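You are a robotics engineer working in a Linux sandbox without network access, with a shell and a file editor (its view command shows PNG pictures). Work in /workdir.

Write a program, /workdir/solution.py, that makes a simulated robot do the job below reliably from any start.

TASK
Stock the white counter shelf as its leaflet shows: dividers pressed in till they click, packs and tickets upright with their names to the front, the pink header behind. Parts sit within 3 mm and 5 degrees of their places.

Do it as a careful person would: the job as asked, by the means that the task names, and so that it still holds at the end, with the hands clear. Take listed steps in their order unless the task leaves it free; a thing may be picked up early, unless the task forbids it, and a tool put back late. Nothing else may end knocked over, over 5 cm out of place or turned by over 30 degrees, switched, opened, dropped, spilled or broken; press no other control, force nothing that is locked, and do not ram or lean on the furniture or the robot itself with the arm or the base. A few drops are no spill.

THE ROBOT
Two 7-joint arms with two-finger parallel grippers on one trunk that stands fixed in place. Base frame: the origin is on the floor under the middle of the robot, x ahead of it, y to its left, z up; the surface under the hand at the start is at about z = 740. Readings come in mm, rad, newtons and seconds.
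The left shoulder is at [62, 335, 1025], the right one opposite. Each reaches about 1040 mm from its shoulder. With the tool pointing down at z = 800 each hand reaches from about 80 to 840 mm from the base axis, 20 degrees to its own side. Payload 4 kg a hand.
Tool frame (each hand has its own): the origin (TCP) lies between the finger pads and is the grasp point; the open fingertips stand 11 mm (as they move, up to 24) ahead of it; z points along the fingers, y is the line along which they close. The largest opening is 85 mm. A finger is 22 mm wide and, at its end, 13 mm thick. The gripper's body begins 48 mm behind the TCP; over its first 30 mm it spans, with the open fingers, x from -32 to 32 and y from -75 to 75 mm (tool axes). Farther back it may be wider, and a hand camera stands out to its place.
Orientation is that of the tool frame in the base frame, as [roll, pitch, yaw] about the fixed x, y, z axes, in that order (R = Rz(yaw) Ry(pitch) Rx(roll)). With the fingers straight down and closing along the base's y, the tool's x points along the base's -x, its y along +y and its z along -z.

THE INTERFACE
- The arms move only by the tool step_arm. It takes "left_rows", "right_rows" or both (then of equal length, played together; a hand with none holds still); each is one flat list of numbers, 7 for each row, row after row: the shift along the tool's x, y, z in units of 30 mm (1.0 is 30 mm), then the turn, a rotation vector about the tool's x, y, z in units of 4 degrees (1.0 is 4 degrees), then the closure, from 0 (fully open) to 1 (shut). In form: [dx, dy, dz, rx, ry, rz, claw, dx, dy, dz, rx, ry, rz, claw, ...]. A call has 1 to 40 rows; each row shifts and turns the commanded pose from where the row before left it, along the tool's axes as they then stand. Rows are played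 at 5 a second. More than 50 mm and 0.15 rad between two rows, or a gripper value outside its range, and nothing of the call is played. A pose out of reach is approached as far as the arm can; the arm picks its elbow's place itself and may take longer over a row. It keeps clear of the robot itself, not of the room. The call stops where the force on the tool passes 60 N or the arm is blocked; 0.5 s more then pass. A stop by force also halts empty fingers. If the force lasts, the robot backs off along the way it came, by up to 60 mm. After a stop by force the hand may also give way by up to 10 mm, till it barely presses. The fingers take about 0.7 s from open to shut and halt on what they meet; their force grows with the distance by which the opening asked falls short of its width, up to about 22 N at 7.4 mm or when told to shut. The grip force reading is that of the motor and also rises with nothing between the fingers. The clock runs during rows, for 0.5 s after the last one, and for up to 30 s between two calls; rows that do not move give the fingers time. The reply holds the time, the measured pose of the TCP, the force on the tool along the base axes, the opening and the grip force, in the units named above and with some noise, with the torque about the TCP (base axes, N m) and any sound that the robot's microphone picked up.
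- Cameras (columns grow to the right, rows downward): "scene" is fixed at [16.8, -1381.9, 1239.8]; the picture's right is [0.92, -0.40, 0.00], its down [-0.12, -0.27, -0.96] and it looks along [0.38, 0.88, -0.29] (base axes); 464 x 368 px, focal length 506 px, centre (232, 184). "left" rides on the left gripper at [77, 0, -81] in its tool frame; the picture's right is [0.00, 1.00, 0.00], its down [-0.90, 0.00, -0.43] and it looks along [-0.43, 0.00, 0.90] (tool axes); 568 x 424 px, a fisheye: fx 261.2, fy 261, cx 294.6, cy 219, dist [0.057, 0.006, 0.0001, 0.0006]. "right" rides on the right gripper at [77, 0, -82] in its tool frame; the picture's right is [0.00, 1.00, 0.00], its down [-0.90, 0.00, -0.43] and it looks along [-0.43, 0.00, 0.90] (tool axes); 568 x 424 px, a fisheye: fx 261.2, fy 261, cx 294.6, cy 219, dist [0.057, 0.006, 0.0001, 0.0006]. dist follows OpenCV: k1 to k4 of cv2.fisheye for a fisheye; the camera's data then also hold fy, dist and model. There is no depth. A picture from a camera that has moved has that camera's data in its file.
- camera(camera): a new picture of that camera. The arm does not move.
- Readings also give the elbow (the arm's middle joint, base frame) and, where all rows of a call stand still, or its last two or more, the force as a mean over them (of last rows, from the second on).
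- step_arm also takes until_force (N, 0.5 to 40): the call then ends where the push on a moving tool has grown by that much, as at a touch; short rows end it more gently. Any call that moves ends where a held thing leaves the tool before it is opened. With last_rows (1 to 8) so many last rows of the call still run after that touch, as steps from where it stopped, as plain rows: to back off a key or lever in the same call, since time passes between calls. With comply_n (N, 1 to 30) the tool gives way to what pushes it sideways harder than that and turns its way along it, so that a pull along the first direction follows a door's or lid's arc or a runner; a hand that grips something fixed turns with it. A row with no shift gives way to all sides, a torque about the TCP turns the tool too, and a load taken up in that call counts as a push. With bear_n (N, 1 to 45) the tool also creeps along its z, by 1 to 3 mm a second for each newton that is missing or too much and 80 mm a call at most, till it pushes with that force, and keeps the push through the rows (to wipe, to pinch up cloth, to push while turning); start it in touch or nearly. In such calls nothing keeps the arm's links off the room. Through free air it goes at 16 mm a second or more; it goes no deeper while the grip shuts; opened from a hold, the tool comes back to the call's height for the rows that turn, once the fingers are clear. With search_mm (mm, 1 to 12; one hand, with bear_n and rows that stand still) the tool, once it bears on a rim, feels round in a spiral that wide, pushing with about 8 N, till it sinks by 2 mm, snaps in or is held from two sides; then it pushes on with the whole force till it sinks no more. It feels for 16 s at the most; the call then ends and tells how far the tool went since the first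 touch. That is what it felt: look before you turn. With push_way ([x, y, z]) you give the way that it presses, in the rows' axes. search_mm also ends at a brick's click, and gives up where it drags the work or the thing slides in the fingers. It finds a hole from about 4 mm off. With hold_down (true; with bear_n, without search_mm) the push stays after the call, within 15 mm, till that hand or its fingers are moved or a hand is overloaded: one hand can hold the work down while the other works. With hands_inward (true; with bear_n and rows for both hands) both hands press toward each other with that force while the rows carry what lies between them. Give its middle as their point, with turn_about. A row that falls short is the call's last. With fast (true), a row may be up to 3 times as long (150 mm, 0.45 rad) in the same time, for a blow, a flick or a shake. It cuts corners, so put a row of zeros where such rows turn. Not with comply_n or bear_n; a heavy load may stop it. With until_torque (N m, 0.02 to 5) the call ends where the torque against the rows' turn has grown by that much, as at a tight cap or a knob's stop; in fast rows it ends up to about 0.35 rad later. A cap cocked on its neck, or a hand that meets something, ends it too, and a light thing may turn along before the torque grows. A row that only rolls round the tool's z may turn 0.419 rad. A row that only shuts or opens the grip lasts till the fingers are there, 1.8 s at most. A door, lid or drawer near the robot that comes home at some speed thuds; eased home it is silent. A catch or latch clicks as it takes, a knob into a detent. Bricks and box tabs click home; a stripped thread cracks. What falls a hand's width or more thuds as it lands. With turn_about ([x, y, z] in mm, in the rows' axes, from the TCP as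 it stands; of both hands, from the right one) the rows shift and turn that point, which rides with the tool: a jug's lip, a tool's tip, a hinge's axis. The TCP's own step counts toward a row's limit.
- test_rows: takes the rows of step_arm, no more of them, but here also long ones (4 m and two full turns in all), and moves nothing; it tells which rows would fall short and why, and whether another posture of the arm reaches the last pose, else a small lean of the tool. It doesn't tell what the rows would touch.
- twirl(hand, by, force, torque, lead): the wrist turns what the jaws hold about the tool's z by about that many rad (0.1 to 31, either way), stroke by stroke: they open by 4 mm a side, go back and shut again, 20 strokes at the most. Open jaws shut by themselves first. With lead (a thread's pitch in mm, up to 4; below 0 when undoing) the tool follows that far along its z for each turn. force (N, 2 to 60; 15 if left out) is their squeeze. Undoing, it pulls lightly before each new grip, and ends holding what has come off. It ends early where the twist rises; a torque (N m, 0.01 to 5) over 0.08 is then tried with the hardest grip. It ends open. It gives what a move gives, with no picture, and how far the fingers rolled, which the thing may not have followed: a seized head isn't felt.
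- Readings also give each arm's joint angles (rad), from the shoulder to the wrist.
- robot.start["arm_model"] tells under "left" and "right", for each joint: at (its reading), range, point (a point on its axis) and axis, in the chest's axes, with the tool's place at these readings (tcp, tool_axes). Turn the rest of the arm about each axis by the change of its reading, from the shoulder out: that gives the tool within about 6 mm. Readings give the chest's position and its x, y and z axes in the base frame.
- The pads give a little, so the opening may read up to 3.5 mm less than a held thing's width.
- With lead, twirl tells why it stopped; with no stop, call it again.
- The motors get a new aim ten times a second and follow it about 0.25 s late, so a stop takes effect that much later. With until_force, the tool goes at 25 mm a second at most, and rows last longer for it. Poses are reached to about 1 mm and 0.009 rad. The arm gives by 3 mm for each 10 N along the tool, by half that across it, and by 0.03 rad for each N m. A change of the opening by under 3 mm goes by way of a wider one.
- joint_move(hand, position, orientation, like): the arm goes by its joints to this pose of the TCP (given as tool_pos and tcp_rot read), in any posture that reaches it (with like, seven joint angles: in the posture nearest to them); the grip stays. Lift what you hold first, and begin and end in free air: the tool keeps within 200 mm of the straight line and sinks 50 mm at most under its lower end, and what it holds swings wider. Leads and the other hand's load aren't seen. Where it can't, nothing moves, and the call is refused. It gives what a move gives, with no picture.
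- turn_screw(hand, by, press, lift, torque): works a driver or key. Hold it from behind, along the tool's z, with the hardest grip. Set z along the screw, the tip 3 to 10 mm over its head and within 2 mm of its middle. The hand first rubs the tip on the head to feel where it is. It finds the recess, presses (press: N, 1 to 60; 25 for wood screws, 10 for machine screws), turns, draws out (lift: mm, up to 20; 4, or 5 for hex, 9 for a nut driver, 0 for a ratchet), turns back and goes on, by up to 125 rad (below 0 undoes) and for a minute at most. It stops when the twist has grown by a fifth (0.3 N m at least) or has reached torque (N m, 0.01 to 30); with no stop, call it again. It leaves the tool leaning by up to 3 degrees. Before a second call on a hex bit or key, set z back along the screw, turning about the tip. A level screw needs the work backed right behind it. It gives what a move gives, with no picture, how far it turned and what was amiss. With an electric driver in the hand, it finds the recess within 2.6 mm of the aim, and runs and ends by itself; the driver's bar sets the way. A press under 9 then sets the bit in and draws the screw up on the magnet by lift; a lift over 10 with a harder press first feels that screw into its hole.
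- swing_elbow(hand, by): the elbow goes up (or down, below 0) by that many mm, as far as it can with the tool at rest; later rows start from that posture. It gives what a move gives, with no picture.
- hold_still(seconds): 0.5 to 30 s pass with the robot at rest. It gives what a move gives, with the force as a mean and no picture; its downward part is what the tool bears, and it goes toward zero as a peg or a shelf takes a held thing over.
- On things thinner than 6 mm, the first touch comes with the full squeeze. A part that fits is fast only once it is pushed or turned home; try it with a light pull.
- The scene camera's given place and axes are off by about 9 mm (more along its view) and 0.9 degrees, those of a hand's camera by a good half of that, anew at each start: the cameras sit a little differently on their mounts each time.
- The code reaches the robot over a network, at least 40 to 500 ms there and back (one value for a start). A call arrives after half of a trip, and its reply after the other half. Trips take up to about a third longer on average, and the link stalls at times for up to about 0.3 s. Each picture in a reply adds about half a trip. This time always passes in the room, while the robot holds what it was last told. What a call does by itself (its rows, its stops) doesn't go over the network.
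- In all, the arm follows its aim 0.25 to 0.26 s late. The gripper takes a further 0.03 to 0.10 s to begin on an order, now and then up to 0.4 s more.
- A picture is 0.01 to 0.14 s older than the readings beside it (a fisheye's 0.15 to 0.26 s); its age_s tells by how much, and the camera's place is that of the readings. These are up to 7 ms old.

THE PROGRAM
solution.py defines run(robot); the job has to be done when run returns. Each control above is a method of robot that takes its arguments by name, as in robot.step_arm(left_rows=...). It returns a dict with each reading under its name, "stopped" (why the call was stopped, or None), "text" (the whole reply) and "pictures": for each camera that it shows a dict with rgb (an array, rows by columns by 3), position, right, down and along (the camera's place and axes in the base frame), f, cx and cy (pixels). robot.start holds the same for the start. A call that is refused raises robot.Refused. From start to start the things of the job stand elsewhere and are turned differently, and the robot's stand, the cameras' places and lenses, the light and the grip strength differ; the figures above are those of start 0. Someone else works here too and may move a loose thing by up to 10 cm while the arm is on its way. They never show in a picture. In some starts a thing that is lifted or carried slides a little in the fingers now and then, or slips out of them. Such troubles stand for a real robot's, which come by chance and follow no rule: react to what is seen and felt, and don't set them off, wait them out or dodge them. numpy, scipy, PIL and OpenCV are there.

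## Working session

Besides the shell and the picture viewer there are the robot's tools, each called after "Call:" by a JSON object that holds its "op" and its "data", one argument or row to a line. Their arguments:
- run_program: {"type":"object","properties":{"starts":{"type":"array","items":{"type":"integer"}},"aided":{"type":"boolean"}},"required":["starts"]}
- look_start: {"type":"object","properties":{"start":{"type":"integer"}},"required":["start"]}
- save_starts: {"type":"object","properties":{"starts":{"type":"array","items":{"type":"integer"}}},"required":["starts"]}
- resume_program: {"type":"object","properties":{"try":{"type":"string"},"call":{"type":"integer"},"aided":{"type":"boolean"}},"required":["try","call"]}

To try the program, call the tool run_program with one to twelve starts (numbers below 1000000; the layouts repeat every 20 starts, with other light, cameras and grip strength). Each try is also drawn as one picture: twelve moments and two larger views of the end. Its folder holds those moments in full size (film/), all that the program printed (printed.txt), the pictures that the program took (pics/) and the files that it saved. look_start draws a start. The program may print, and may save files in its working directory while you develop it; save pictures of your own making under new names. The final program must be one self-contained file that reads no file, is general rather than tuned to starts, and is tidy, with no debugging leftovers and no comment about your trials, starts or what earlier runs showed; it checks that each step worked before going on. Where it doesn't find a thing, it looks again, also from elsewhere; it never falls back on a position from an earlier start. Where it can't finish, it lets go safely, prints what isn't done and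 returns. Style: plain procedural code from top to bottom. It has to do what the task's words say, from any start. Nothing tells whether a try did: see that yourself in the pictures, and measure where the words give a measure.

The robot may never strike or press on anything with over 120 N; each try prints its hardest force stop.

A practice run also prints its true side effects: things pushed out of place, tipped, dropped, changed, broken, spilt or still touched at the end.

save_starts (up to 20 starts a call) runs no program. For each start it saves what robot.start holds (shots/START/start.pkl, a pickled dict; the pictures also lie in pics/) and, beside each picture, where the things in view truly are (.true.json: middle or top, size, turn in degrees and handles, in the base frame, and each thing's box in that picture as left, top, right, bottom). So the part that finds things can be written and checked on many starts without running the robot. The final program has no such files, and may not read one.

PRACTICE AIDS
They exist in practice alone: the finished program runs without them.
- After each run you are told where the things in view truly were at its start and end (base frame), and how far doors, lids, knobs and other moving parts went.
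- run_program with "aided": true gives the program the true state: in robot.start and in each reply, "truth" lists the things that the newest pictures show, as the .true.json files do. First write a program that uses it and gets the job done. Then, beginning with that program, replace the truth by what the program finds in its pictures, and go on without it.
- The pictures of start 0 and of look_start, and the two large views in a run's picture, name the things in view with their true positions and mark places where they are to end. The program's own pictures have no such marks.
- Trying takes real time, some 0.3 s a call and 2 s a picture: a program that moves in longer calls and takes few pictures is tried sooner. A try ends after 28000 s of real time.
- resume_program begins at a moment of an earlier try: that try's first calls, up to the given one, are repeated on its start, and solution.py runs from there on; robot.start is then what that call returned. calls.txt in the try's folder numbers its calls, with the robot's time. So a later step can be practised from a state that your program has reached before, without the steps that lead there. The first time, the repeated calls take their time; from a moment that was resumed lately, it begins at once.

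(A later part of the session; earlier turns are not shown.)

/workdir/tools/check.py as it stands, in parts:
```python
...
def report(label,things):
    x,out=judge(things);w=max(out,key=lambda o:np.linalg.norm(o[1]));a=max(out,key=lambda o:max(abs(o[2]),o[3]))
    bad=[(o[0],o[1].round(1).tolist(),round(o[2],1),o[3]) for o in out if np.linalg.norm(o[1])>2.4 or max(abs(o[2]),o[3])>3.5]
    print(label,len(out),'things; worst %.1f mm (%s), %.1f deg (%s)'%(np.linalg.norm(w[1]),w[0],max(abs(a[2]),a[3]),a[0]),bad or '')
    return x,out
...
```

Call:
{"op": "run_program", "data": {
  "starts": [80,81,82,83,84,85,86,87,88,89]
}}

```text
start 80: the program ran to its end; ended at 1406 s after 481 calls; force stops 0; side effects: none; picture: runs/031_start80/film.png
truly, at the start (base frame, mm): counter shelf middle [505.0, -152.0, 785.0], turned -93.0 degrees; white travel pack middle [542.0, 261.0, 776.0], turned -68.0 degrees; white travel pack middle [412.0, -422.0, 776.0], turned 171.0 degrees; white lane ticket middle [287.0, -2.0, 766.0], turned -90.0 degrees; yellow travel pack middle [634.0, -508.0, 776.0], turned 81.0 degrees; yellow travel pack middle [440.0, 152.0, 776.0], turned 13.0 degrees; yellow lane ticket middle [287.0, 148.0, 766.0], turned -90.0 degrees; blue travel pack middle [447.0, -547.0, 776.0], turned -80.0 degrees; blue travel pack middle [552.0, 118.0, 776.0], turned -108.0 degrees; blue lane ticket middle [287.0, -77.0, 766.0], turned -90.0 degrees; black travel pack middle [444.0, 268.0, 776.0], turned 85.0 degrees; black travel pack middle [521.0, -431.0, 776.0], turned -60.0 degrees; black lane ticket middle [287.0, 73.0, 766.0], turned -90.0 degrees; pink header board middle [292.0, -475.0, 779.0], turned -90.0 degrees; lane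 divider middle [307.0, -185.0, 766.0], turned -103.0 degrees; lane divider middle [325.0, -245.0, 766.0], turned -89.0 degrees
truly, at the end (base frame, mm): counter shelf middle [505.0, -152.0, 785.0], turned -93.0 degrees; white travel pack middle [486.0, -7.0, 796.0], turned -93.0 degrees; white travel pack middle [543.0, -12.0, 796.0], turned -93.0 degrees; white lane ticket middle [440.0, -5.0, 769.0], turned -94.0 degrees; yellow travel pack middle [481.0, -104.0, 796.0], turned -93.0 degrees; yellow travel pack middle [538.0, -107.0, 796.0], turned -93.0 degrees; yellow lane ticket middle [435.0, -101.0, 769.0], turned -93.0 degrees; blue travel pack middle [532.0, -202.0, 796.0], turned -93.0 degrees; blue travel pack middle [475.0, -199.0, 796.0], turned -93.0 degrees; blue lane ticket middle [430.0, -197.0, 769.0], turned -93.0 degrees; black travel pack middle [470.0, -297.0, 796.0], turned -93.0 degrees; black travel pack middle [528.0, -299.0, 796.0], turned -93.0 degrees; black lane ticket middle [424.0, -292.0, 769.0], turned -93.0 degrees; pink header board middle [575.0, -156.0, 846.0], turned -93.0 degrees; lane divider middle [501.0, -248.0, 777.0], turned -93.0 degrees; lane divider middle [507.0, -152.0, 777.0], turned -93.0 degrees
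The shelf is stocked.

start 81: the program ran to its end; ended at 1512 s after 535 calls; force stops 0; side effects: none; picture: runs/031_start81/film.png
truly, at the start (base frame, mm): counter shelf middle [503.0, -94.0, 785.0], turned -90.0 degrees; white travel pack middle [621.0, 263.0, 776.0], turned -115.0 degrees; white travel pack middle [394.0, -350.0, 776.0], turned -96.0 degrees; white lane ticket middle [287.0, 47.0, 766.0], turned -90.0 degrees; yellow travel pack middle [617.0, -472.0, 776.0], turned -109.0 degrees; yellow travel pack middle [364.0, 120.0, 776.0], turned -100.0 degrees; yellow lane ticket middle [287.0, 198.0, 766.0], turned -90.0 degrees; blue travel pack middle [530.0, -500.0, 776.0], turned -87.0 degrees; blue travel pack middle [522.0, 168.0, 776.0], turned -87.0 degrees; blue lane ticket middle [287.0, -27.0, 766.0], turned -90.0 degrees; black travel pack middle [444.0, 288.0, 776.0], turned 139.0 degrees; black travel pack middle [529.0, -371.0, 776.0], turned -90.0 degrees; black lane ticket middle [287.0, 123.0, 766.0], turned -90.0 degrees; pink header board middle [292.0, -425.0, 779.0], turned -90.0 degrees; lane divider middle [306.0, -114.0, 766.0], turned -66.0 degrees; lane divider middle [312.0, -197.0, 766.0], turned -101.0 degrees
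truly, at the end (base frame, mm): counter shelf middle [503.0, -94.0, 785.0], turned -90.0 degrees; white travel pack middle [476.0, 50.0, 796.0], turned -89.0 degrees; white travel pack middle [533.0, 50.0, 796.0], turned -90.0 degrees; white lane ticket middle [430.0, 50.0, 769.0], turned -90.0 degrees; yellow travel pack middle [476.0, -47.0, 796.0], turned -90.0 degrees; yellow travel pack middle [533.0, -47.0, 796.0], turned -90.0 degrees; yellow lane ticket middle [431.0, -47.0, 769.0], turned -90.0 degrees; blue travel pack middle [476.0, -142.0, 796.0], turned -90.0 degrees; blue travel pack middle [534.0, -142.0, 796.0], turned -90.0 degrees; blue lane ticket middle [431.0, -142.0, 769.0], turned -90.0 degrees; black travel pack middle [477.0, -238.0, 796.0], turned -89.0 degrees; black travel pack middle [536.0, -238.0, 796.0], turned -90.0 degrees; black lane ticket middle [431.0, -238.0, 769.0], turned -90.0 degrees; pink header board middle [573.0, -94.0, 846.0], turned -90.0 degrees; lane divider middle [505.0, -94.0, 777.0], turned -90.0 degrees; lane divider middle [505.0, -190.0, 777.0], turned -90.0 degrees
The shelf is stocked.

start 82: the program ran to its end; ended at 1458 s after 553 calls; force stops 0; side effects: none; picture: runs/031_start82/film.png
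truly, at the start (base frame, mm): counter shelf middle [497.0, -57.0, 785.0], turned -82.0 degrees; white travel pack middle [630.0, 287.0, 776.0], turned -151.0 degrees; white travel pack middle [414.0, -338.0, 776.0], turned -90.0 degrees; white lane ticket middle [287.0, 98.0, 766.0], turned -90.0 degrees; yellow travel pack middle [565.0, -461.0, 776.0], turned 3.0 degrees; yellow travel pack middle [421.0, 239.0, 776.0], turned 44.0 degrees; yellow lane ticket middle [287.0, 248.0, 766.0], turned -90.0 degrees; blue travel pack middle [435.0, -452.0, 776.0], turned 20.0 degrees; blue travel pack middle [536.0, 216.0, 776.0], turned -100.0 degrees; blue lane ticket middle [287.0, 23.0, 766.0], turned -90.0 degrees; black travel pack middle [385.0, 354.0, 776.0], turned -124.0 degrees; black travel pack middle [575.0, -364.0, 776.0], turned -66.0 degrees; black lane ticket middle [287.0, 173.0, 766.0], turned -90.0 degrees; pink header board middle [292.0, -375.0, 779.0], turned -90.0 degrees; lane divider middle [294.0, -81.0, 766.0], turned -118.0 degrees; lane divider middle [303.0, -149.0, 766.0], turned -88.0 degrees
truly, at the end (base frame, mm): counter shelf middle [497.0, -57.0, 785.0], turned -82.0 degrees; white travel pack middle [450.0, 83.0, 796.0], turned -82.0 degrees; white travel pack middle [507.0, 90.0, 796.0], turned -82.0 degrees; white lane ticket middle [405.0, 75.0, 769.0], turned -82.0 degrees; yellow travel pack middle [463.0, -12.0, 796.0], turned -82.0 degrees; yellow travel pack middle [521.0, -4.0, 796.0], turned -82.0 degrees; yellow lane ticket middle [418.0, -20.0, 769.0], turned -82.0 degrees; blue travel pack middle [535.0, -100.0, 796.0], turned -82.0 degrees; blue travel pack middle [478.0, -108.0, 796.0], turned -82.0 degrees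; blue lane ticket middle [433.0, -115.0, 769.0], turned -82.0 degrees; black travel pack middle [492.0, -204.0, 796.0], turned -82.0 degrees; black travel pack middle [550.0, -195.0, 796.0], turned -82.0 degrees; black lane ticket middle [446.0, -210.0, 769.0], turned -81.0 degrees; pink header board middle [566.0, -47.0, 846.0], turned -82.0 degrees; lane divider middle [499.0, -57.0, 777.0], turned -82.0 degrees; lane divider middle [513.0, -152.0, 777.0], turned -82.0 degrees
Trying again: the blue pack is not where it was.
The shelf is stocked.

start 83: the program ran to its end; ended at 1800 s after 585 calls; force stops 0; side effects: none; picture: runs/031_start83/film.png
truly, at the start (base frame, mm): counter shelf middle [574.0, -143.0, 785.0], turned -89.0 degrees; white travel pack middle [681.0, 212.0, 776.0], turned -87.0 degrees; white travel pack middle [480.0, -413.0, 776.0], turned -105.0 degrees; white lane ticket middle [337.0, -2.0, 766.0], turned -90.0 degrees; yellow travel pack middle [701.0, -479.0, 776.0], turned 79.0 degrees; yellow travel pack middle [399.0, 118.0, 776.0], turned -88.0 degrees; yellow lane ticket middle [337.0, 148.0, 766.0], turned -90.0 degrees; blue travel pack middle [600.0, -523.0, 776.0], turned -94.0 degrees; blue travel pack middle [531.0, 148.0, 776.0], turned -58.0 degrees; blue lane ticket middle [337.0, -77.0, 766.0], turned -90.0 degrees; black travel pack middle [475.0, 278.0, 776.0], turned -134.0 degrees; black travel pack middle [623.0, -405.0, 776.0], turned 104.0 degrees; black lane ticket middle [337.0, 73.0, 766.0], turned -90.0 degrees; pink header board middle [342.0, -475.0, 779.0], turned -90.0 degrees; lane divider middle [353.0, -184.0, 766.0], turned -92.0 degrees; lane divider middle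 [402.0, -254.0, 766.0], turned -101.0 degrees
truly, at the end (base frame, mm): counter shelf middle [574.0, -143.0, 785.0], turned -89.0 degrees; white travel pack middle [546.0, 0.0, 796.0], turned -89.0 degrees; white travel pack middle [604.0, 2.0, 796.0], turned -89.0 degrees; white lane ticket middle [499.0, -1.0, 769.0], turned -89.0 degrees; yellow travel pack middle [548.0, -95.0, 796.0], turned -89.0 degrees; yellow travel pack middle [604.0, -95.0, 796.0], turned -89.0 degrees; yellow lane ticket middle [501.0, -97.0, 769.0], turned -89.0 degrees; blue travel pack middle [606.0, -190.0, 796.0], turned -89.0 degrees; blue travel pack middle [548.0, -192.0, 796.0], turned -89.0 degrees; blue lane ticket middle [503.0, -193.0, 769.0], turned -88.0 degrees; black travel pack middle [550.0, -288.0, 796.0], turned -89.0 degrees; black travel pack middle [608.0, -286.0, 796.0], turned -89.0 degrees; black lane ticket middle [505.0, -288.0, 769.0], turned -89.0 degrees; pink header board middle [644.0, -141.0, 846.0], turned -89.0 degrees; lane divider middle [576.0, -143.0, 777.0], turned -89.0 degrees; lane divider middle [578.0, -239.0, 777.0], turned -89.0 degrees
The shelf is stocked.

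start 84: the program ran to its end; ended at 1551 s after 570 calls; force stops 0; side effects: none; picture: runs/031_start84/film.png
truly, at the start (base frame, mm): counter shelf middle [568.0, -91.0, 785.0], turned -90.0 degrees; white travel pack middle [640.0, 285.0, 776.0], turned -116.0 degrees; white travel pack middle [497.0, -373.0, 776.0], turned -134.0 degrees; white lane ticket middle [387.0, 48.0, 766.0], turned -90.0 degrees; yellow travel pack middle [648.0, -470.0, 776.0], turned 73.0 degrees; yellow travel pack middle [479.0, 175.0, 776.0], turned 145.0 degrees; yellow lane ticket middle [387.0, 198.0, 766.0], turned -90.0 degrees; blue travel pack middle [536.0, -483.0, 776.0], turned 18.0 degrees; blue travel pack middle [644.0, 167.0, 776.0], turned -97.0 degrees; blue lane ticket middle [387.0, -27.0, 766.0], turned -90.0 degrees; black travel pack middle [544.0, 311.0, 776.0], turned 65.0 degrees; black travel pack middle [627.0, -351.0, 776.0], turned -68.0 degrees; black lane ticket middle [387.0, 123.0, 766.0], turned -90.0 degrees; pink header board middle [392.0, -425.0, 779.0], turned -90.0 degrees; lane divider middle [382.0, -100.0, 766.0], turned -80.0 degrees; lane divider middle [393.0, -218.0, 766.0], turned -91.0 degrees
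truly, at the end (base frame, mm): counter shelf middle [568.0, -91.0, 785.0], turned -90.0 degrees; white travel pack middle [543.0, 54.0, 796.0], turned -91.0 degrees; white travel pack middle [600.0, 52.0, 796.0], turned -91.0 degrees; yellow travel pack middle [541.0, -42.0, 796.0], turned -90.0 degrees; yellow travel pack middle [602.0, -43.0, 796.0], turned -91.0 degrees; yellow lane ticket middle [497.0, -42.0, 769.0], turned -90.0 degrees; blue travel pack middle [599.0, -138.0, 796.0], turned -90.0 degrees; blue travel pack middle [542.0, -138.0, 796.0], turned -91.0 degrees; blue lane ticket middle [495.0, -138.0, 769.0], turned -90.0 degrees; black travel pack middle [541.0, -234.0, 796.0], turned -90.0 degrees; black travel pack middle [599.0, -235.0, 796.0], turned -91.0 degrees; black lane ticket middle [495.0, -235.0, 769.0], turned -90.0 degrees; pink header board middle [638.0, -91.0, 846.0], turned -90.0 degrees; lane divider middle [570.0, -187.0, 777.0], turned -91.0 degrees; lane divider middle [570.0, -91.0, 777.0], turned -90.0 degrees; pink tray right inner wall middle [467.0, 504.0, 741.0], turned to 0.0 degrees (shut 90.0, open 0.0)
truly, parts that move: pink tray right inner wall turns from 90 (shut) to 0 (open) degrees: 0 at the start, 0 to 0 on the way, 0 at the end
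Trying again: the black pack is not where it was.
The shelf is stocked.

start 85: the program ran to its end; ended at 1579 s after 528 calls; force stops 0; side effects: none; picture: runs/031_start85/film.png
truly, at the start (base frame, mm): counter shelf middle [589.0, -113.0, 785.0], turned -88.0 degrees; white travel pack middle [656.0, 323.0, 776.0], turned -101.0 degrees; white travel pack middle [515.0, -385.0, 776.0], turned -116.0 degrees; white lane ticket middle [387.0, 48.0, 766.0], turned -90.0 degrees; yellow travel pack middle [625.0, -417.0, 776.0], turned 84.0 degrees; yellow travel pack middle [530.0, 180.0, 776.0], turned -84.0 degrees; yellow lane ticket middle [387.0, 198.0, 766.0], turned -90.0 degrees; blue travel pack middle [519.0, -493.0, 776.0], turned 164.0 degrees; blue travel pack middle [680.0, 202.0, 776.0], turned -114.0 degrees; blue lane ticket middle [387.0, -27.0, 766.0], turned -90.0 degrees; black travel pack middle [450.0, 307.0, 776.0], turned -152.0 degrees; black travel pack middle [717.0, -404.0, 776.0], turned -65.0 degrees; black lane ticket middle [387.0, 123.0, 766.0], turned -90.0 degrees; pink header board middle [392.0, -425.0, 779.0], turned -90.0 degrees; lane divider middle [394.0, -163.0, 766.0], turned -85.0 degrees; lane divider middle [425.0, -207.0, 766.0], turned -96.0 degrees
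truly, at the end (base frame, mm): counter shelf middle [589.0, -113.0, 785.0], turned -88.0 degrees; white travel pack middle [556.0, 29.0, 796.0], turned -87.0 degrees; white travel pack middle [614.0, 33.0, 796.0], turned -87.0 degrees; white lane ticket middle [511.0, 28.0, 769.0], turned -88.0 degrees; yellow travel pack middle [618.0, -62.0, 796.0], turned -88.0 degrees; yellow travel pack middle [561.0, -66.0, 796.0], turned -87.0 degrees; yellow lane ticket middle [514.0, -69.0, 769.0], turned -88.0 degrees; blue travel pack middle [624.0, -159.0, 796.0], turned -88.0 degrees; blue travel pack middle [564.0, -162.0, 796.0], turned -87.0 degrees; blue lane ticket middle [519.0, -164.0, 769.0], turned -88.0 degrees; black travel pack middle [569.0, -256.0, 796.0], turned -87.0 degrees; black travel pack middle [627.0, -256.0, 796.0], turned -87.0 degrees; black lane ticket middle [523.0, -260.0, 769.0], turned -88.0 degrees; pink header board middle [659.0, -110.0, 846.0], turned -88.0 degrees; lane divider middle [591.0, -113.0, 777.0], turned -88.0 degrees; lane divider middle [595.0, -209.0, 777.0], turned -88.0 degrees
truly, parts that move: pink tray right inner wall turns from 90 (shut) to 0 (open) degrees: 0 at the start, 0 to 0 on the way, 0 at the end
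The shelf is stocked.

start 86: the program ran to its end; ended at 1734 s after 659 calls; force stops 0; side effects: none; picture: runs/031_start86/film.png
truly, at the start (base frame, mm): counter shelf middle [610.0, -97.0, 785.0], turned -88.0 degrees; white travel pack middle [678.0, 325.0, 776.0], turned -116.0 degrees; white travel pack middle [501.0, -383.0, 776.0], turned -39.0 degrees; white lane ticket middle [387.0, 48.0, 766.0], turned -90.0 degrees; yellow travel pack middle [684.0, -509.0, 776.0], turned 77.0 degrees; yellow travel pack middle [527.0, 187.0, 776.0], turned -65.0 degrees; yellow lane ticket middle [387.0, 198.0, 766.0], turned -90.0 degrees; blue travel pack middle [567.0, -516.0, 776.0], turned -91.0 degrees; blue travel pack middle [615.0, 197.0, 776.0], turned -94.0 degrees; blue lane ticket middle [387.0, -27.0, 766.0], turned -90.0 degrees; black travel pack middle [547.0, 313.0, 776.0], turned 114.0 degrees; black travel pack middle [624.0, -373.0, 776.0], turned -70.0 degrees; black lane ticket middle [387.0, 123.0, 766.0], turned -90.0 degrees; pink header board middle [392.0, -425.0, 779.0], turned -90.0 degrees; lane divider middle [439.0, -128.0, 766.0], turned -110.0 degrees; lane divider middle [446.0, -190.0, 766.0], turned -102.0 degrees
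truly, at the end (base frame, mm): counter shelf middle [610.0, -97.0, 785.0], turned -88.0 degrees; white travel pack middle [579.0, 45.0, 796.0], turned -88.0 degrees; white travel pack middle [638.0, 48.0, 796.0], turned -88.0 degrees; white lane ticket middle [533.0, 44.0, 769.0], turned -88.0 degrees; yellow travel pack middle [584.0, -50.0, 796.0], turned -88.0 degrees; yellow travel pack middle [640.0, -49.0, 796.0], turned -88.0 degrees; yellow lane ticket middle [536.0, -51.0, 769.0], turned -88.0 degrees; blue travel pack middle [644.0, -144.0, 796.0], turned -88.0 degrees; blue travel pack middle [586.0, -148.0, 796.0], turned -88.0 degrees; blue lane ticket middle [540.0, -148.0, 769.0], turned -88.0 degrees; black travel pack middle [589.0, -243.0, 796.0], turned -88.0 degrees; black travel pack middle [647.0, -240.0, 796.0], turned -88.0 degrees; black lane ticket middle [542.0, -243.0, 769.0], turned -88.0 degrees; pink header board middle [680.0, -96.0, 846.0], turned -88.0 degrees; lane divider middle [612.0, -97.0, 777.0], turned -88.0 degrees; lane divider middle [615.0, -193.0, 777.0], turned -88.0 degrees
Trying again: the part slipped out of the fingers.
The shelf is stocked.

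start 87: the program ran to its end; ended at 1605 s after 548 calls; force stops 0; side effects: none; picture: runs/031_start87/film.png
truly, at the start (base frame, mm): counter shelf middle [481.0, -108.0, 785.0], turned -90.0 degrees; white travel pack middle [639.0, 265.0, 776.0], turned -108.0 degrees; white travel pack middle [397.0, -395.0, 776.0], turned 141.0 degrees; white lane ticket middle [287.0, 48.0, 766.0], turned -90.0 degrees; yellow travel pack middle [549.0, -498.0, 776.0], turned 98.0 degrees; yellow travel pack middle [355.0, 164.0, 776.0], turned 92.0 degrees; yellow lane ticket middle [287.0, 198.0, 766.0], turned -90.0 degrees; blue travel pack middle [430.0, -511.0, 776.0], turned 72.0 degrees; blue travel pack middle [540.0, 195.0, 776.0], turned -72.0 degrees; blue lane ticket middle [287.0, -27.0, 766.0], turned -90.0 degrees; black travel pack middle [453.0, 275.0, 776.0], turned 91.0 degrees; black travel pack middle [593.0, -382.0, 776.0], turned -115.0 degrees; black lane ticket middle [287.0, 123.0, 766.0], turned -90.0 degrees; pink header board middle [292.0, -425.0, 779.0], turned -90.0 degrees; lane divider middle [287.0, -133.0, 766.0], turned -101.0 degrees; lane divider middle [307.0, -188.0, 766.0], turned -78.0 degrees
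truly, at the end (base frame, mm): counter shelf middle [481.0, -108.0, 785.0], turned -90.0 degrees; white travel pack middle [452.0, 36.0, 796.0], turned -90.0 degrees; white travel pack middle [510.0, 35.0, 796.0], turned -90.0 degrees; white lane ticket middle [407.0, 36.0, 769.0], turned -89.0 degrees; yellow travel pack middle [455.0, -59.0, 796.0], turned -90.0 degrees; yellow travel pack middle [511.0, -58.0, 796.0], turned -89.0 degrees; yellow lane ticket middle [408.0, -61.0, 769.0], turned -90.0 degrees; blue travel pack middle [512.0, -155.0, 796.0], turned -90.0 degrees; blue travel pack middle [455.0, -156.0, 796.0], turned -90.0 degrees; blue lane ticket middle [408.0, -157.0, 769.0], turned -89.0 degrees; black travel pack middle [456.0, -253.0, 796.0], turned -89.0 degrees; black travel pack middle [513.0, -251.0, 796.0], turned -89.0 degrees; black lane ticket middle [410.0, -253.0, 769.0], turned -90.0 degrees; pink header board middle [551.0, -107.0, 846.0], turned -90.0 degrees; lane divider middle [483.0, -108.0, 777.0], turned -90.0 degrees; lane divider middle [483.0, -204.0, 777.0], turned -90.0 degrees
The shelf is stocked.

start 88: the program ran to its end; ended at 2398 s after 796 calls; force stops 0; side effects: none; picture: runs/031_start88/film.png
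truly, at the start (base frame, mm): counter shelf middle [560.0, -108.0, 785.0], turned -93.0 degrees; white travel pack middle [601.0, 321.0, 776.0], turned -124.0 degrees; white travel pack middle [484.0, -373.0, 776.0], turned -82.0 degrees; white lane ticket middle [337.0, 48.0, 766.0], turned -90.0 degrees; yellow travel pack middle [604.0, -502.0, 776.0], turned 59.0 degrees; yellow travel pack middle [476.0, 154.0, 776.0], turned 162.0 degrees; yellow lane ticket middle [337.0, 198.0, 766.0], turned -90.0 degrees; blue travel pack middle [444.0, -467.0, 776.0], turned 165.0 degrees; blue travel pack middle [589.0, 199.0, 776.0], turned 87.0 degrees; blue lane ticket middle [337.0, -27.0, 766.0], turned -90.0 degrees; black travel pack middle [442.0, 309.0, 776.0], turned 101.0 degrees; black travel pack middle [613.0, -371.0, 776.0], turned -89.0 degrees; black lane ticket middle [337.0, 123.0, 766.0], turned -90.0 degrees; pink header board middle [342.0, -425.0, 779.0], turned -90.0 degrees; lane divider middle [366.0, -96.0, 766.0], turned -79.0 degrees; lane divider middle [363.0, -154.0, 766.0], turned -99.0 degrees
truly, at the end (base frame, mm): counter shelf middle [560.0, -108.0, 785.0], turned -93.0 degrees; white travel pack middle [539.0, 36.0, 796.0], turned -93.0 degrees; white travel pack middle [597.0, 34.0, 796.0], turned -93.0 degrees; white lane ticket middle [495.0, 39.0, 769.0], turned -93.0 degrees; yellow travel pack middle [534.0, -58.0, 796.0], turned -92.0 degrees; yellow travel pack middle [592.0, -61.0, 796.0], turned -93.0 degrees; yellow lane ticket middle [490.0, -57.0, 769.0], turned -93.0 degrees; blue travel pack middle [591.0, -158.0, 796.0], turned -93.0 degrees; blue travel pack middle [531.0, -155.0, 796.0], turned -93.0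 degrees; blue lane ticket middle [486.0, -152.0, 769.0], turned -93.0 degrees; black travel pack middle [525.0, -251.0, 796.0], turned -93.0 degrees; black travel pack middle [583.0, -254.0, 796.0], turned -93.0 degrees; black lane ticket middle [481.0, -248.0, 769.0], turned -93.0 degrees; pink header board middle [629.0, -112.0, 846.0], turned -93.0 degrees; lane divider middle [566.0, -13.0, 777.0], turned -93.0 degrees; lane divider middle [557.0, -204.0, 777.0], turned -93.0 degrees
Trying again: the part slipped out of the fingers.
Trying again: the part slipped out of the fingers.
Trying again: the part slipped out of the fingers.
Trying again: the part slipped out of the fingers.
The shelf is stocked.

start 89: the program ran to its end; ended at 1773 s after 609 calls; force stops 0; side effects: none; picture: runs/031_start89/film.png
truly, at the start (base frame, mm): counter shelf middle [491.0, -150.0, 785.0], turned -94.0 degrees; white travel pack middle [615.0, 258.0, 776.0], turned -68.0 degrees; white travel pack middle [389.0, -416.0, 776.0], turned -133.0 degrees; white lane ticket middle [287.0, -2.0, 766.0], turned -90.0 degrees; yellow travel pack middle [660.0, -554.0, 776.0], turned 81.0 degrees; yellow travel pack middle [387.0, 113.0, 776.0], turned -103.0 degrees; yellow lane ticket middle [287.0, 148.0, 766.0], turned -90.0 degrees; blue travel pack middle [371.0, -535.0, 776.0], turned -86.0 degrees; blue travel pack middle [622.0, 119.0, 776.0], turned -102.0 degrees; blue lane ticket middle [287.0, -77.0, 766.0], turned -90.0 degrees; black travel pack middle [452.0, 280.0, 776.0], turned 91.0 degrees; black travel pack middle [518.0, -418.0, 776.0], turned 90.0 degrees; black lane ticket middle [287.0, 73.0, 766.0], turned -90.0 degrees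; pink header board middle [292.0, -475.0, 779.0], turned -90.0 degrees; lane divider middle [315.0, -199.0, 766.0], turned -103.0 degrees; lane divider middle [314.0, -260.0, 766.0], turned -89.0 degrees
truly, at the end (base frame, mm): counter shelf middle [491.0, -150.0, 785.0], turned -94.0 degrees; white travel pack middle [475.0, -4.0, 796.0], turned -94.0 degrees; white travel pack middle [532.0, -8.0, 796.0], turned -94.0 degrees; white lane ticket middle [428.0, -2.0, 769.0], turned -94.0 degrees; yellow travel pack middle [468.0, -101.0, 796.0], turned -94.0 degrees; yellow travel pack middle [525.0, -104.0, 796.0], turned -94.0 degrees; yellow lane ticket middle [422.0, -97.0, 769.0], turned -94.0 degrees; blue travel pack middle [521.0, -199.0, 796.0], turned -94.0 degrees; blue travel pack middle [462.0, -197.0, 796.0], turned -94.0 degrees; blue lane ticket middle [416.0, -193.0, 769.0], turned -94.0 degrees; black travel pack middle [456.0, -291.0, 796.0], turned -94.0 degrees; black travel pack middle [513.0, -295.0, 796.0], turned -93.0 degrees; black lane ticket middle [410.0, -289.0, 769.0], turned -94.0 degrees; pink header board middle [561.0, -153.0, 846.0], turned -94.0 degrees; lane divider middle [487.0, -245.0, 777.0], turned -94.0 degrees; lane divider middle [493.0, -150.0, 777.0], turned -94.0 degrees
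Trying again: the black ticket is not seen in its place.
The shelf is stocked.
```

```bash
cd /workdir; cat tools/check.py; ls runs/031_start84 runs/031_start84/film; tail -5 runs/031_start84/printed.txt; grep -n "white ticket" runs/031_start84/notes.txt | cut -c1-200
```

```text
"""end accuracy from the truth of aided runs (small.pkl), or from the text of a run_program reply"""
import re,ast,sys
import numpy as np
LANES={'white':-144,'yellow':-48,'blue':48,'black':144}
def places(n):
    u=LANES.get(n.split()[0])
    if 'shelf' in n: return [(0,-2,45)]
    if 'divider' in n: return [(96,0,37),(0,0,37),(-96,0,37)]
    if 'pack' in n: return [(u,29,56),(u,-29,56)]
    if 'ticket' in n: return [(u,-75,29)]
    return [(0,68,106)]
def judge(things):
    sh=[t for t in things if 'shelf' in t['name']][0]
    x=np.array([*sh['centre'][:2],np.radians(sh['yaw'])])
    def local(x,t):
        c,s=np.cos(x[2]),np.sin(x[2]);d=np.subtract(t['centre'][:2],x[:2])
        p=np.array([c*d[0]+s*d[1],-s*d[0]+c*d[1],t['centre'][2]-740]);return min((p-q for q in places(t['name'])),key=np.linalg.norm)
    from scipy.optimize import least_squares
    W=lambda n:2.0 if 'shelf' in n else 1.7 if 'divider' in n else 1.0 if 'ticket' in n else 0.8 if 'header' in n else 0.3
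    x=least_squares(lambda x:np.r_[np.concatenate([W(t['name'])*local(x,t)[:2] for t in things]),(np.degrees(x[2])-sh['yaw'])*1.5],x,loss='soft_l1').x
    out=[]
    for t in things:
        a=t['yaw']-np.degrees(x[2]);a=(a+90)%180-90 if 'divider' in t['name'] or 'header' in t['name'] else (a+180)%360-180
        out.append((t['name'],local(x,t),a,t.get('tilt',0),t))
    return x,out
def report(label,things):
    x,out=judge(things);w=max(out,key=lambda o:np.linalg.norm(o[1]));a=max(out,key=lambda o:max(abs(o[2]),o[3]))
    bad=[(o[0],o[1].round(1).tolist(),round(o[2],1),o[3]) for o in out if np.linalg.norm(o[1])>2.4 or max(abs(o[2]),o[3])>3.5]
    print(label,len(out),'things; worst %.1f mm (%s), %.1f deg (%s)'%(np.linalg.norm(w[1]),w[0],max(abs(a[2]),a[3]),a[0]),bad or '')
    return x,out
def final_truth(L):
    d=[]
    for m,kw,r in reversed(L[-16:]):
        for t in r.get('truth',[]):
            if not any(u['name']==t['name'] and np.linalg.norm(np.subtract(u['centre'],t['centre']))<20 for u in d): d.append(t)
    return d
if __name__=='__main__':
    from small import *
    rows=[]
    for run in runs(sys.argv[1]):
        x,out=report(run,final_truth(small(run)))
        if 'stocked' not in open(f'/workdir/runs/{run}/printed.txt').read(): continue
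        ms=[(m[1],ast.literal_eval(m[2])) for l in open(f'/workdir/runs/{run}/notes.txt') for m in [re.match(r'\[\d+\] measure (\w+) pack (\[.*?\]).*',l)] if m][:-8]
        for c in LANES:
            two=sorted([o for o in out if o[0]==c+' travel pack'],key=lambda o:-o[4]['centre'][0])
            mine=[m[1] for m in ms if m[0]==c]
            rows.append((*two[0][1][:2],*two[1][1][:2],*(np.array(mine[-1][:2])-two[1][1][:2])))
    r=np.array(rows);print('rear u v, front u v, measured-true (front) u v');print(r.mean(0).round(2),r.std(0).round(2))
runs/031_start84:
calls.txt
film
film.png
log.pkl
notes.txt
pics
printed.txt
solution.py
states.pkl

runs/031_start84/film:
00_0s.png
01_42s.png
02_94s.png
03_142s.png
04_241s.png
05_334s.png
06_531s.png
07_742s.png
08_978s.png
09_1143s.png
10_1346s.png
11_1551s.png
Trying again: the black pack is not where it was.
The shelf is stocked.
155:[456] hover white ticket [-1.14, -0.13, 0.0] 0.42 1.0 T?
156:[458] closed white ticket right [-0.29, -0.85, -0.11] 56.0 [-0.5, -3.3, 0.9]
157:[458] route white ticket [497.16, 54.79] 47.95 48.1 48.1
158:[464] mouth white ticket 0 0 11.1 [0.38, 1.15, 11.1] [0.2, 0.1, 0.3] T?
163:[471] measure white ticket [0.33, -0.09, -0.01] [-1.53, -0.0, 0.16] 0.9300000071525574 TRUE T?
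217:[543] measure white ticket [0.19, 0.06, -0.01] [-1.49, -0.0, 0.07] 0.9300000071525574 TRUE T?
251:[569] measure white ticket [0.26, 0.4, -0.0] [-1.22, -0.0, 0.11] 0.8899999856948853 TRUE T?
```

View /workdir/runs/031_start84/film.png

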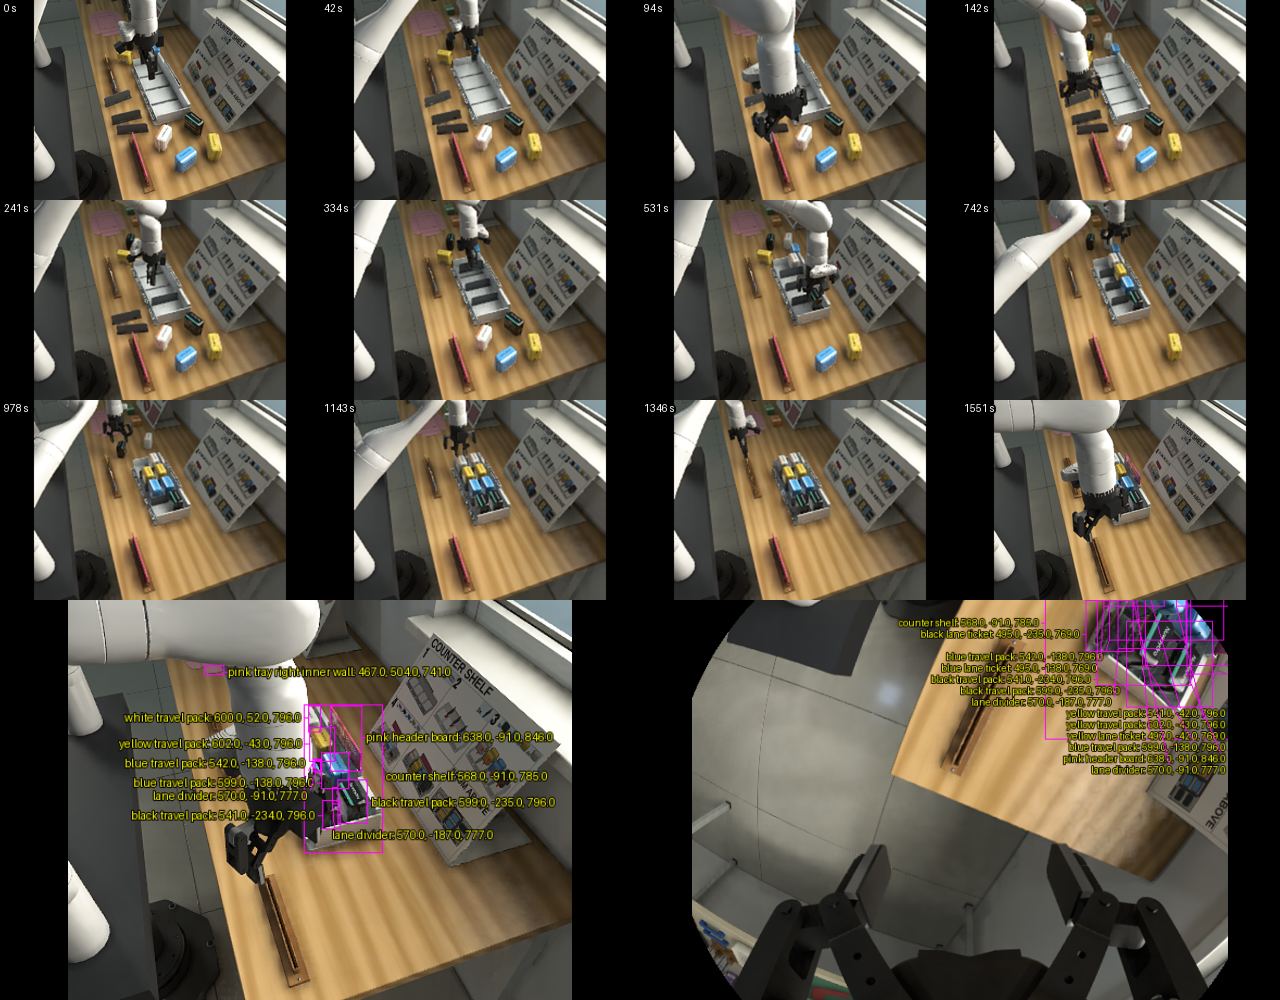

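```bash
cd /workdir/tools && cat > ends.py <<'E'
"""judge compact end states: shelf x y yaw ; name x y z yaw ; ..."""
import sys,re,check
N={'S':'counter shelf','H':'pink header board','D':'lane divider'}
for c,n in dict(w='white',y='yellow',b='blue',k='black').items(): N[c]=n+' travel pack'; N['t'+c]=n+' lane ticket'
Z={'S':785,'H':846,'D':777}
for line in open(sys.argv[1]):
    if not line.strip(): continue
    label,rest=line.split(':');T=[]
    for it in rest.split(';'):
        k,x,y,a=it.split();T.append(dict(name=N[k],centre=[float(x),float(y),Z.get(k,769 if k[0]=='t' else 796)],yaw=float(a)))
    check.report(label,T)
E
cat > /tmp/e31.txt <<'E'
80: S 505 -152 -93; w 486 -7 -93; w 543 -12 -93; tw 440 -5 -94; y 481 -104 -93; y 538 -107 -93; ty 435 -101 -93; b 532 -202 -93; b 475 -199 -93; tb 430 -197 -93; k 470 -297 -93; k 528 -299 -93; tk 424 -292 -93; H 575 -156 -93; D 501 -248 -93; D 507 -152 -93
81: S 503 -94 -90; w 476 50 -89; w 533 50 -90; tw 430 50 -90; y 476 -47 -90; y 533 -47 -90; ty 431 -47 -90; b 476 -142 -90; b 534 -142 -90; tb 431 -142 -90; k 477 -238 -89; k 536 -238 -90; tk 431 -238 -90; H 573 -94 -90; D 505 -94 -90; D 505 -190 -90
82: S 497 -57 -82; w 450 83 -82; w 507 90 -82; tw 405 75 -82; y 463 -12 -82; y 521 -4 -82; ty 418 -20 -82; b 535 -100 -82; b 478 -108 -82; tb 433 -115 -82; k 492 -204 -82; k 550 -195 -82; tk 446 -210 -81; H 566 -47 -82; D 499 -57 -82; D 513 -152 -82
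83: S 574 -143 -89; w 546 0 -89; w 604 2 -89; tw 499 -1 -89; y 548 -95 -89; y 604 -95 -89; ty 501 -97 -89; b 606 -190 -89; b 548 -192 -89; tb 503 -193 -88; k 550 -288 -89; k 608 -286 -89; tk 505 -288 -89; H 644 -141 -89; D 576 -143 -89; D 578 -239 -89
84: S 568 -91 -90; w 543 54 -91; w 600 52 -91; y 541 -42 -90; y 602 -43 -91; ty 497 -42 -90; b 599 -138 -90; b 542 -138 -91; tb 495 -138 -90; k 541 -234 -90; k 599 -235 -91; tk 495 -235 -90; H 638 -91 -90; D 570 -187 -91; D 570 -91 -90
85: S 589 -113 -88; w 556 29 -87; w 614 33 -87; tw 511 28 -88; y 618 -62 -88; y 561 -66 -87; ty 514 -69 -88; b 624 -159 -88; b 564 -162 -87; tb 519 -164 -88; k 569 -256 -87; k 627 -256 -87; tk 523 -260 -88; H 659 -110 -88; D 591 -113 -88; D 595 -209 -88
86: S 610 -97 -88; w 579 45 -88; w 638 48 -88; tw 533 44 -88; y 584 -50 -88; y 640 -49 -88; ty 536 -51 -88; b 644 -144 -88; b 586 -148 -88; tb 540 -148 -88; k 589 -243 -88; k 647 -240 -88; tk 542 -243 -88; H 680 -96 -88; D 612 -97 -88; D 615 -193 -88
87: S 481 -108 -90; w 452 36 -90; w 510 35 -90; tw 407 36 -89; y 455 -59 -90; y 511 -58 -89; ty 408 -61 -90; b 512 -155 -90; b 455 -156 -90; tb 408 -157 -89; k 456 -253 -89; k 513 -251 -89; tk 410 -253 -90; H 551 -107 -90; D 483 -108 -90; D 483 -204 -90
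88: S 560 -108 -93; w 539 36 -93; w 597 34 -93; tw 495 39 -93; y 534 -58 -92; y 592 -61 -93; ty 490 -57 -93; b 591 -158 -93; b 531 -155 -93; tb 486 -152 -93; k 525 -251 -93; k 583 -254 -93; tk 481 -248 -93; H 629 -112 -93; D 566 -13 -93; D 557 -204 -93
89: S 491 -150 -94; w 475 -4 -94; w 532 -8 -94; tw 428 -2 -94; y 468 -101 -94; y 525 -104 -94; ty 422 -97 -94; b 521 -199 -94; b 462 -197 -94; tb 416 -193 -94; k 456 -291 -94; k 513 -295 -93; tk 410 -289 -94; H 561 -153 -94; D 487 -245 -94; D 493 -150 -94
E
OMP_NUM_THREADS=1 python ends.py /tmp/e31.txt; cd ..; for s in 80 81 82 83 84 85 86 87 88 89; do echo == $s $(grep -c "heard: snap" runs/031_start$s/notes.txt) snaps; grep -E "pressed|pop|MISHAP|Traceback|dragged|DROPPED|REFUSED|again|thud|END" runs/031_start$s/notes.txt | cut -c1-170; done; ls runs/031_start84/pics | tail -12
```

```text
80 16 things; worst 2.5 mm (black travel pack), 0.9 deg (white lane ticket) [('black travel pack', [2.5, 0.1, 0.0], np.float64(0.1), 0)]
81 16 things; worst 1.6 mm (black travel pack), 0.9 deg (white travel pack) 
82 16 things; worst 1.6 mm (yellow travel pack), 0.7 deg (black lane ticket) 
83 16 things; worst 1.8 mm (yellow travel pack), 0.9 deg (blue lane ticket) 
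84 15 things; worst 2.5 mm (yellow travel pack), 0.8 deg (white travel pack) [('yellow travel pack', [-0.0, 2.5, 0.0], np.float64(-0.8), 0)]
85 16 things; worst 2.2 mm (black travel pack), 0.6 deg (white travel pack) 
86 16 things; worst 2.4 mm (blue travel pack), 0.2 deg (counter shelf) 
87 16 things; worst 1.9 mm (yellow travel pack), 0.6 deg (white lane ticket) 
88 16 things; worst 2.4 mm (blue travel pack), 0.8 deg (yellow travel pack) [('blue travel pack', [0.2, 2.4, 0.0], np.float64(-0.2), 0)]
89 16 things; worst 1.9 mm (blue travel pack), 0.6 deg (black travel pack) 
== 80 3 snaps
[24] left again [-1.43, -4.4, -2.0] [-12.06, 0.34, 10.74]
[294] dragged yellow pack [1.7, 4.12, 0.0] [0.13, 0.09, -0.18] [1.7, 3.8, 0.0] [-0.7, -1.6, 3.1] NOW ?
[481] END real 1344.58 cpu 105.82 sim 1406.3
== 81 3 snaps
[24] left again [1.35, 0.42, -8.86] [0.93, -0.87, 4.96]
[120] pressed 4 0.02 -1 [-96.0, 0.0] [-0.4, 0.9, 0.5]
[413]    >> stopped in row 3 (right hand): it sank and bears again, or is held from two sides; the com ['the right tool went since the first touch: [-0.1, -0.1, -9.6]']
[435]    >> stopped in row 3 (right hand): it sank and bears again, or is held from two sides; the com ['the right tool went since the first touch: [-0.5, -0.4, -10.0]']
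[456]    >> stopped in row 3 (right hand): it sank and bears again, or is held from two sides; the com ['the right tool went since the first touch: [-0.3, -1.8, -10.5]']
[501] dragged black pack [2.45, -1.49, 0.0] [0.11, -0.2, -0.18] [1.8, -1.4, 0.0] [-1.1, 0.2, 4.8] NOW ?
[520] dragged black pack [2.75, 0.65, 0.0] [0.72, 0.01, -0.18] [2.6, 1.2, 0.0] [-1.0, -0.1, 4.3] NOW ?
[535] END real 1399.47 cpu 125.37 sim 1512.3
== 82 3 snaps
[24] left again [-1.62, 0.45, -2.89] [-3.23, -2.82, 1.07]
[213] MISHAP the blue pack is not where it was
[223] again blue pack [366.62, -384.91, 775.75] 22.93 0.0 0.83 T?
[232] again blue pack [366.56, -384.91, 775.75] 23.09 0.0 0.81 T?
[461]    >> stopped in row 3 (right hand): it sank and bears again, or is held from two sides; the com ['the right tool went since the first touch: [-1.5, -1.9, -11.0]']
[509]    >> stopped in row 3 (right hand): it sank and bears again, or is held from two sides; the com ['the right tool went since the first touch: [1.7, -0.6, -9.9]']
[553] END real 1397.88 cpu 120.85 sim 1458.4
== 83 3 snaps
[24] left again [-2.54, 4.12, -10.13] [-7.17, -0.13, 4.62]
[108] pressed 4 0.02 -1 [96.0, 0.0] [0.9, 0.4, 1.7]
[338] dragged yellow pack [-0.07, 2.48, 0.0] [-0.14, 0.15, -0.18] [0.9, 2.1, -0.1] [-0.3, -1.1, 3.1] NOW ?
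[482]    >> stopped in row 3 (right hand): it sank and bears again, or is held from two sides; the com ['the right tool went since the first touch: [-1.7, 0.2, -10.8]']
[570] dragged black pack [-1.18, 2.29, 0.0] [-0.35, 0.03, -0.08] [-0.2, 0.7, 0.0] [-0.1, -1.1, 2.9] NOW ?
[585] END real 1570.04 cpu 119.81 sim 1799.9
== 84 3 snaps
[24] left again [-5.28, 5.38, -2.17] [12.81, 1.69, -0.1]
[148] pressed 4 0.12 -1 [-96.0, -0.0] [0.7, -0.4, 0.5]
[332] MISHAP the black pack is not where it was
[342] again black pack [480.64, 252.79, 775.75] 63.8 0.0 0.76 T?
[351] again black pack [480.91, 252.59, 775.75] 63.44 0.0 0.71 T?
[465]    >> stopped in row 3 (right hand): it sank and bears again, or is held from two sides; the com ['the right tool went since the first touch: [-1.3, -1.4, -10.9]']
[487]    >> stopped in row 3 (right hand): it sank and bears again, or is held from two sides; the com ['the right tool went since the first touch: [-0.4, -1.3, 0.2]']
[509]    >> stopped in row 3 (right hand): it sank and bears again, or is held from two sides; the com ['the right tool went since the first touch: [-0.5, -0.4, -9.9]']
[555] dragged yellow pack [0.5, -2.57, 0.0] [0.11, -0.2, -0.18] [0.2, -1.0, 0.0] [-0.4, 1.8, 2.6] NOW ?
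[570] END real 1490.96 cpu 135.87 sim 1551.0
== 85 3 snaps
[24] left again [1.85, 2.74, -4.33] [6.75, 10.03, 4.01]
[108] pressed 4 0.02 -1 [0.0, 0.0] [0.5, -0.2, 0.9]
[136] pressed 4 0.42 -1 [-96.0, 0.0] [-0.2, -0.5, 0.7]
[414]    >> stopped in row 3 (right hand): it sank and bears again, or is held from two sides; the com ['the right tool went since the first touch: [-0.8, -0.1, -9.6]']
[453]    >> stopped in row 3 (right hand): it sank and bears again, or is held from two sides; the com ['the right tool went since the first touch: [-2.4, -1.6, -11.0]']
[471]    >> stopped in row 3 (right hand): it sank and bears again, or is held from two sides; the com ['the right tool went since the first touch: [1.4, -1.5, -10.3]']
[528] END real 1447.35 cpu 117.94 sim 1578.4
== 86 3 snaps
[24] left again [-1.09, 0.42, 1.39] [5.26, 14.19, -8.31]
[336] dragged yellow pack [0.36, 2.87, 0.0] [-0.17, -0.41, -0.08] [0.7, 2.0, -0.1] [-1.1, -1.5, 3.0] NOW ?
[392] dragged black pack [0.77, 3.41, 0.0] [0.59, 1.17, -0.08] [1.1, 3.2, -0.2] [-0.7, -1.6, 3.9] NOW ?
[461]    >> stopped in row 3 (right hand): it sank and bears again, or is held from two sides; the com ['the right tool went since the first touch: [-0.5, 0.2, -10.0]']
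[501] MISHAP the part slipped out of the fingers
[502] DROPPED black ticket [527.28, -221.17, 804.0] 0.0 NOW ?
[513] again black ticket [467.63, -120.55, 758.0] -88.78 0.0 0.85 T?
[522] again black ticket [467.69, -120.84, 758.0] -88.75 0.0 0.82 T?
[542]    >> stopped in row 3 (right hand): it sank and bears again, or is held from two sides; the com ['the right tool went since the first touch: [-1.8, 1.4, -11.0]']
[569]    >> stopped in row 3 (right hand): it sank and bears again, or is held from two sides; the com ['the right tool went since the first touch: [-2.1, 1.2, -10.9]']
[636] dragged yellow pack [-2.92, 0.51, 0.0] [0.25, 0.1, -0.28] [-1.0, 0.2, 0.1] [2.0, -0.4, 3.9] NOW ?
[659] END real 1577.61 cpu 146.21 sim 1733.6
== 87 3 snaps
[24] left again [1.56, 0.57, 11.24] [8.02, -5.83, 5.1]
[265] dragged yellow pack [1.75, 2.4, 0.0] [-0.26, 0.63, 0.02] [2.4, 2.2, -0.3] [-0.5, -0.5, 3.5] NOW ?
[333] dragged black pack [-1.06, 2.99, 0.0] [0.25, -0.21, -0.28] [-0.4, 1.7, 0.2] [0.4, -0.7, 4.0] NOW ?
[548] END real 1503.94 cpu 138.92 sim 1604.4
== 88 3 snaps
[24] left again [3.45, -2.35, -9.18] [-4.65, -0.65, 6.32]
[120] MISHAP the part slipped out of the fingers
[121] DROPPED divider [408.28, -76.85, 807.4] 0.1 NOW ?
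[132] again divider [363.52, -95.71, 766.0] -78.7 0.0 0.8 T?
[235] dragged blue pack [2.62, -2.23, 0.0] [-0.18, -0.86, -0.48] [2.4, -2.1, 0.0] [-1.7, 1.0, 3.5] NOW ?
[289] MISHAP the part slipped out of the fingers
[290] DROPPED yellow pack [434.98, -328.34, 816.75] 0.0 NOW ?
[301] again yellow pack [498.81, -394.6, 775.75] 59.19 0.0 0.87 T?
[310] again yellow pack [498.96, -394.47, 775.75] 59.46 0.0 0.85 T?
[354] MISHAP the part slipped out of the fingers
[355] DROPPED blue pack [458.55, 128.6, 816.05] 0.1 NOW ?
[366] again blue pack [546.54, 138.09, 762.0] 81.99 90.0 0.83 T?
[375] again blue pack [546.48, 137.82, 762.0] 82.29 90.0 0.84 T?
[424] again blue pack [413.76, -41.7, 775.75] 86.49 180.0 0.86 T?
[450] again blue pack [372.63, -174.76, 762.0] 88.59 90.0 0.85 T?
[494] again blue pack [414.91, -42.61, 775.75] 87.46 0.0 0.86 T?
[529] dragged blue pack [1.52, -2.15, 0.0] [0.18, 0.18, -0.38] [1.2, -1.4, -0.1] [-0.9, 1.1, 4.2] NOW ?
[543] MISHAP the part slipped out of the fingers
[544] DROPPED black pack [442.36, 172.79, 815.25] 0.3 NOW ?
[555] again black pack [441.15, 171.79, 775.75] 3.55 0.0 0.84 T?
[760] dragged blue pack [-2.78, -0.05, 0.0] [-0.2, -0.79, -0.38] [-2.2, -0.4, -0.1] [1.0, 1.2, 2.9] NOW ?
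[796] END real 1963.93 cpu 222.4 sim 2397.6
== 89 3 snaps
[24] left again [3.65, 0.85, -3.45] [-6.75, 0.58, 0.5]
[343] dragged black pack [-0.73, 2.51, 0.0] [-0.68, -2.29, 0.12] [0.1, 3.0, -0.1] [0.5, -0.6, 3.5] NOW ?
[447]    >> stopped in row 3 (right hand): it sank and bears again, or is held from two sides; the com ['the right tool went since the first touch: [-2.4, 1.0, -10.9]']
[474]    >> stopped in row 3 (right hand): it sank and bears again, or is held from two sides; the com ['the right tool went since the first touch: [-3.3, -0.7, -15.7]']
[480] MISHAP the black ticket is not seen in its place
[490] again black ticket [402.08, -290.05, 757.89] -92.56 0.0 0.8100000023841858 T?
[609] END real 1621.34 cpu 138.83 sim 1772.3
615_right.json
615_right.png
617_right.json
617_right.png
620_right.json
620_right.png
622_right.json
622_right.png
624_right.json
624_right.png
626_right.json
626_right.png
```

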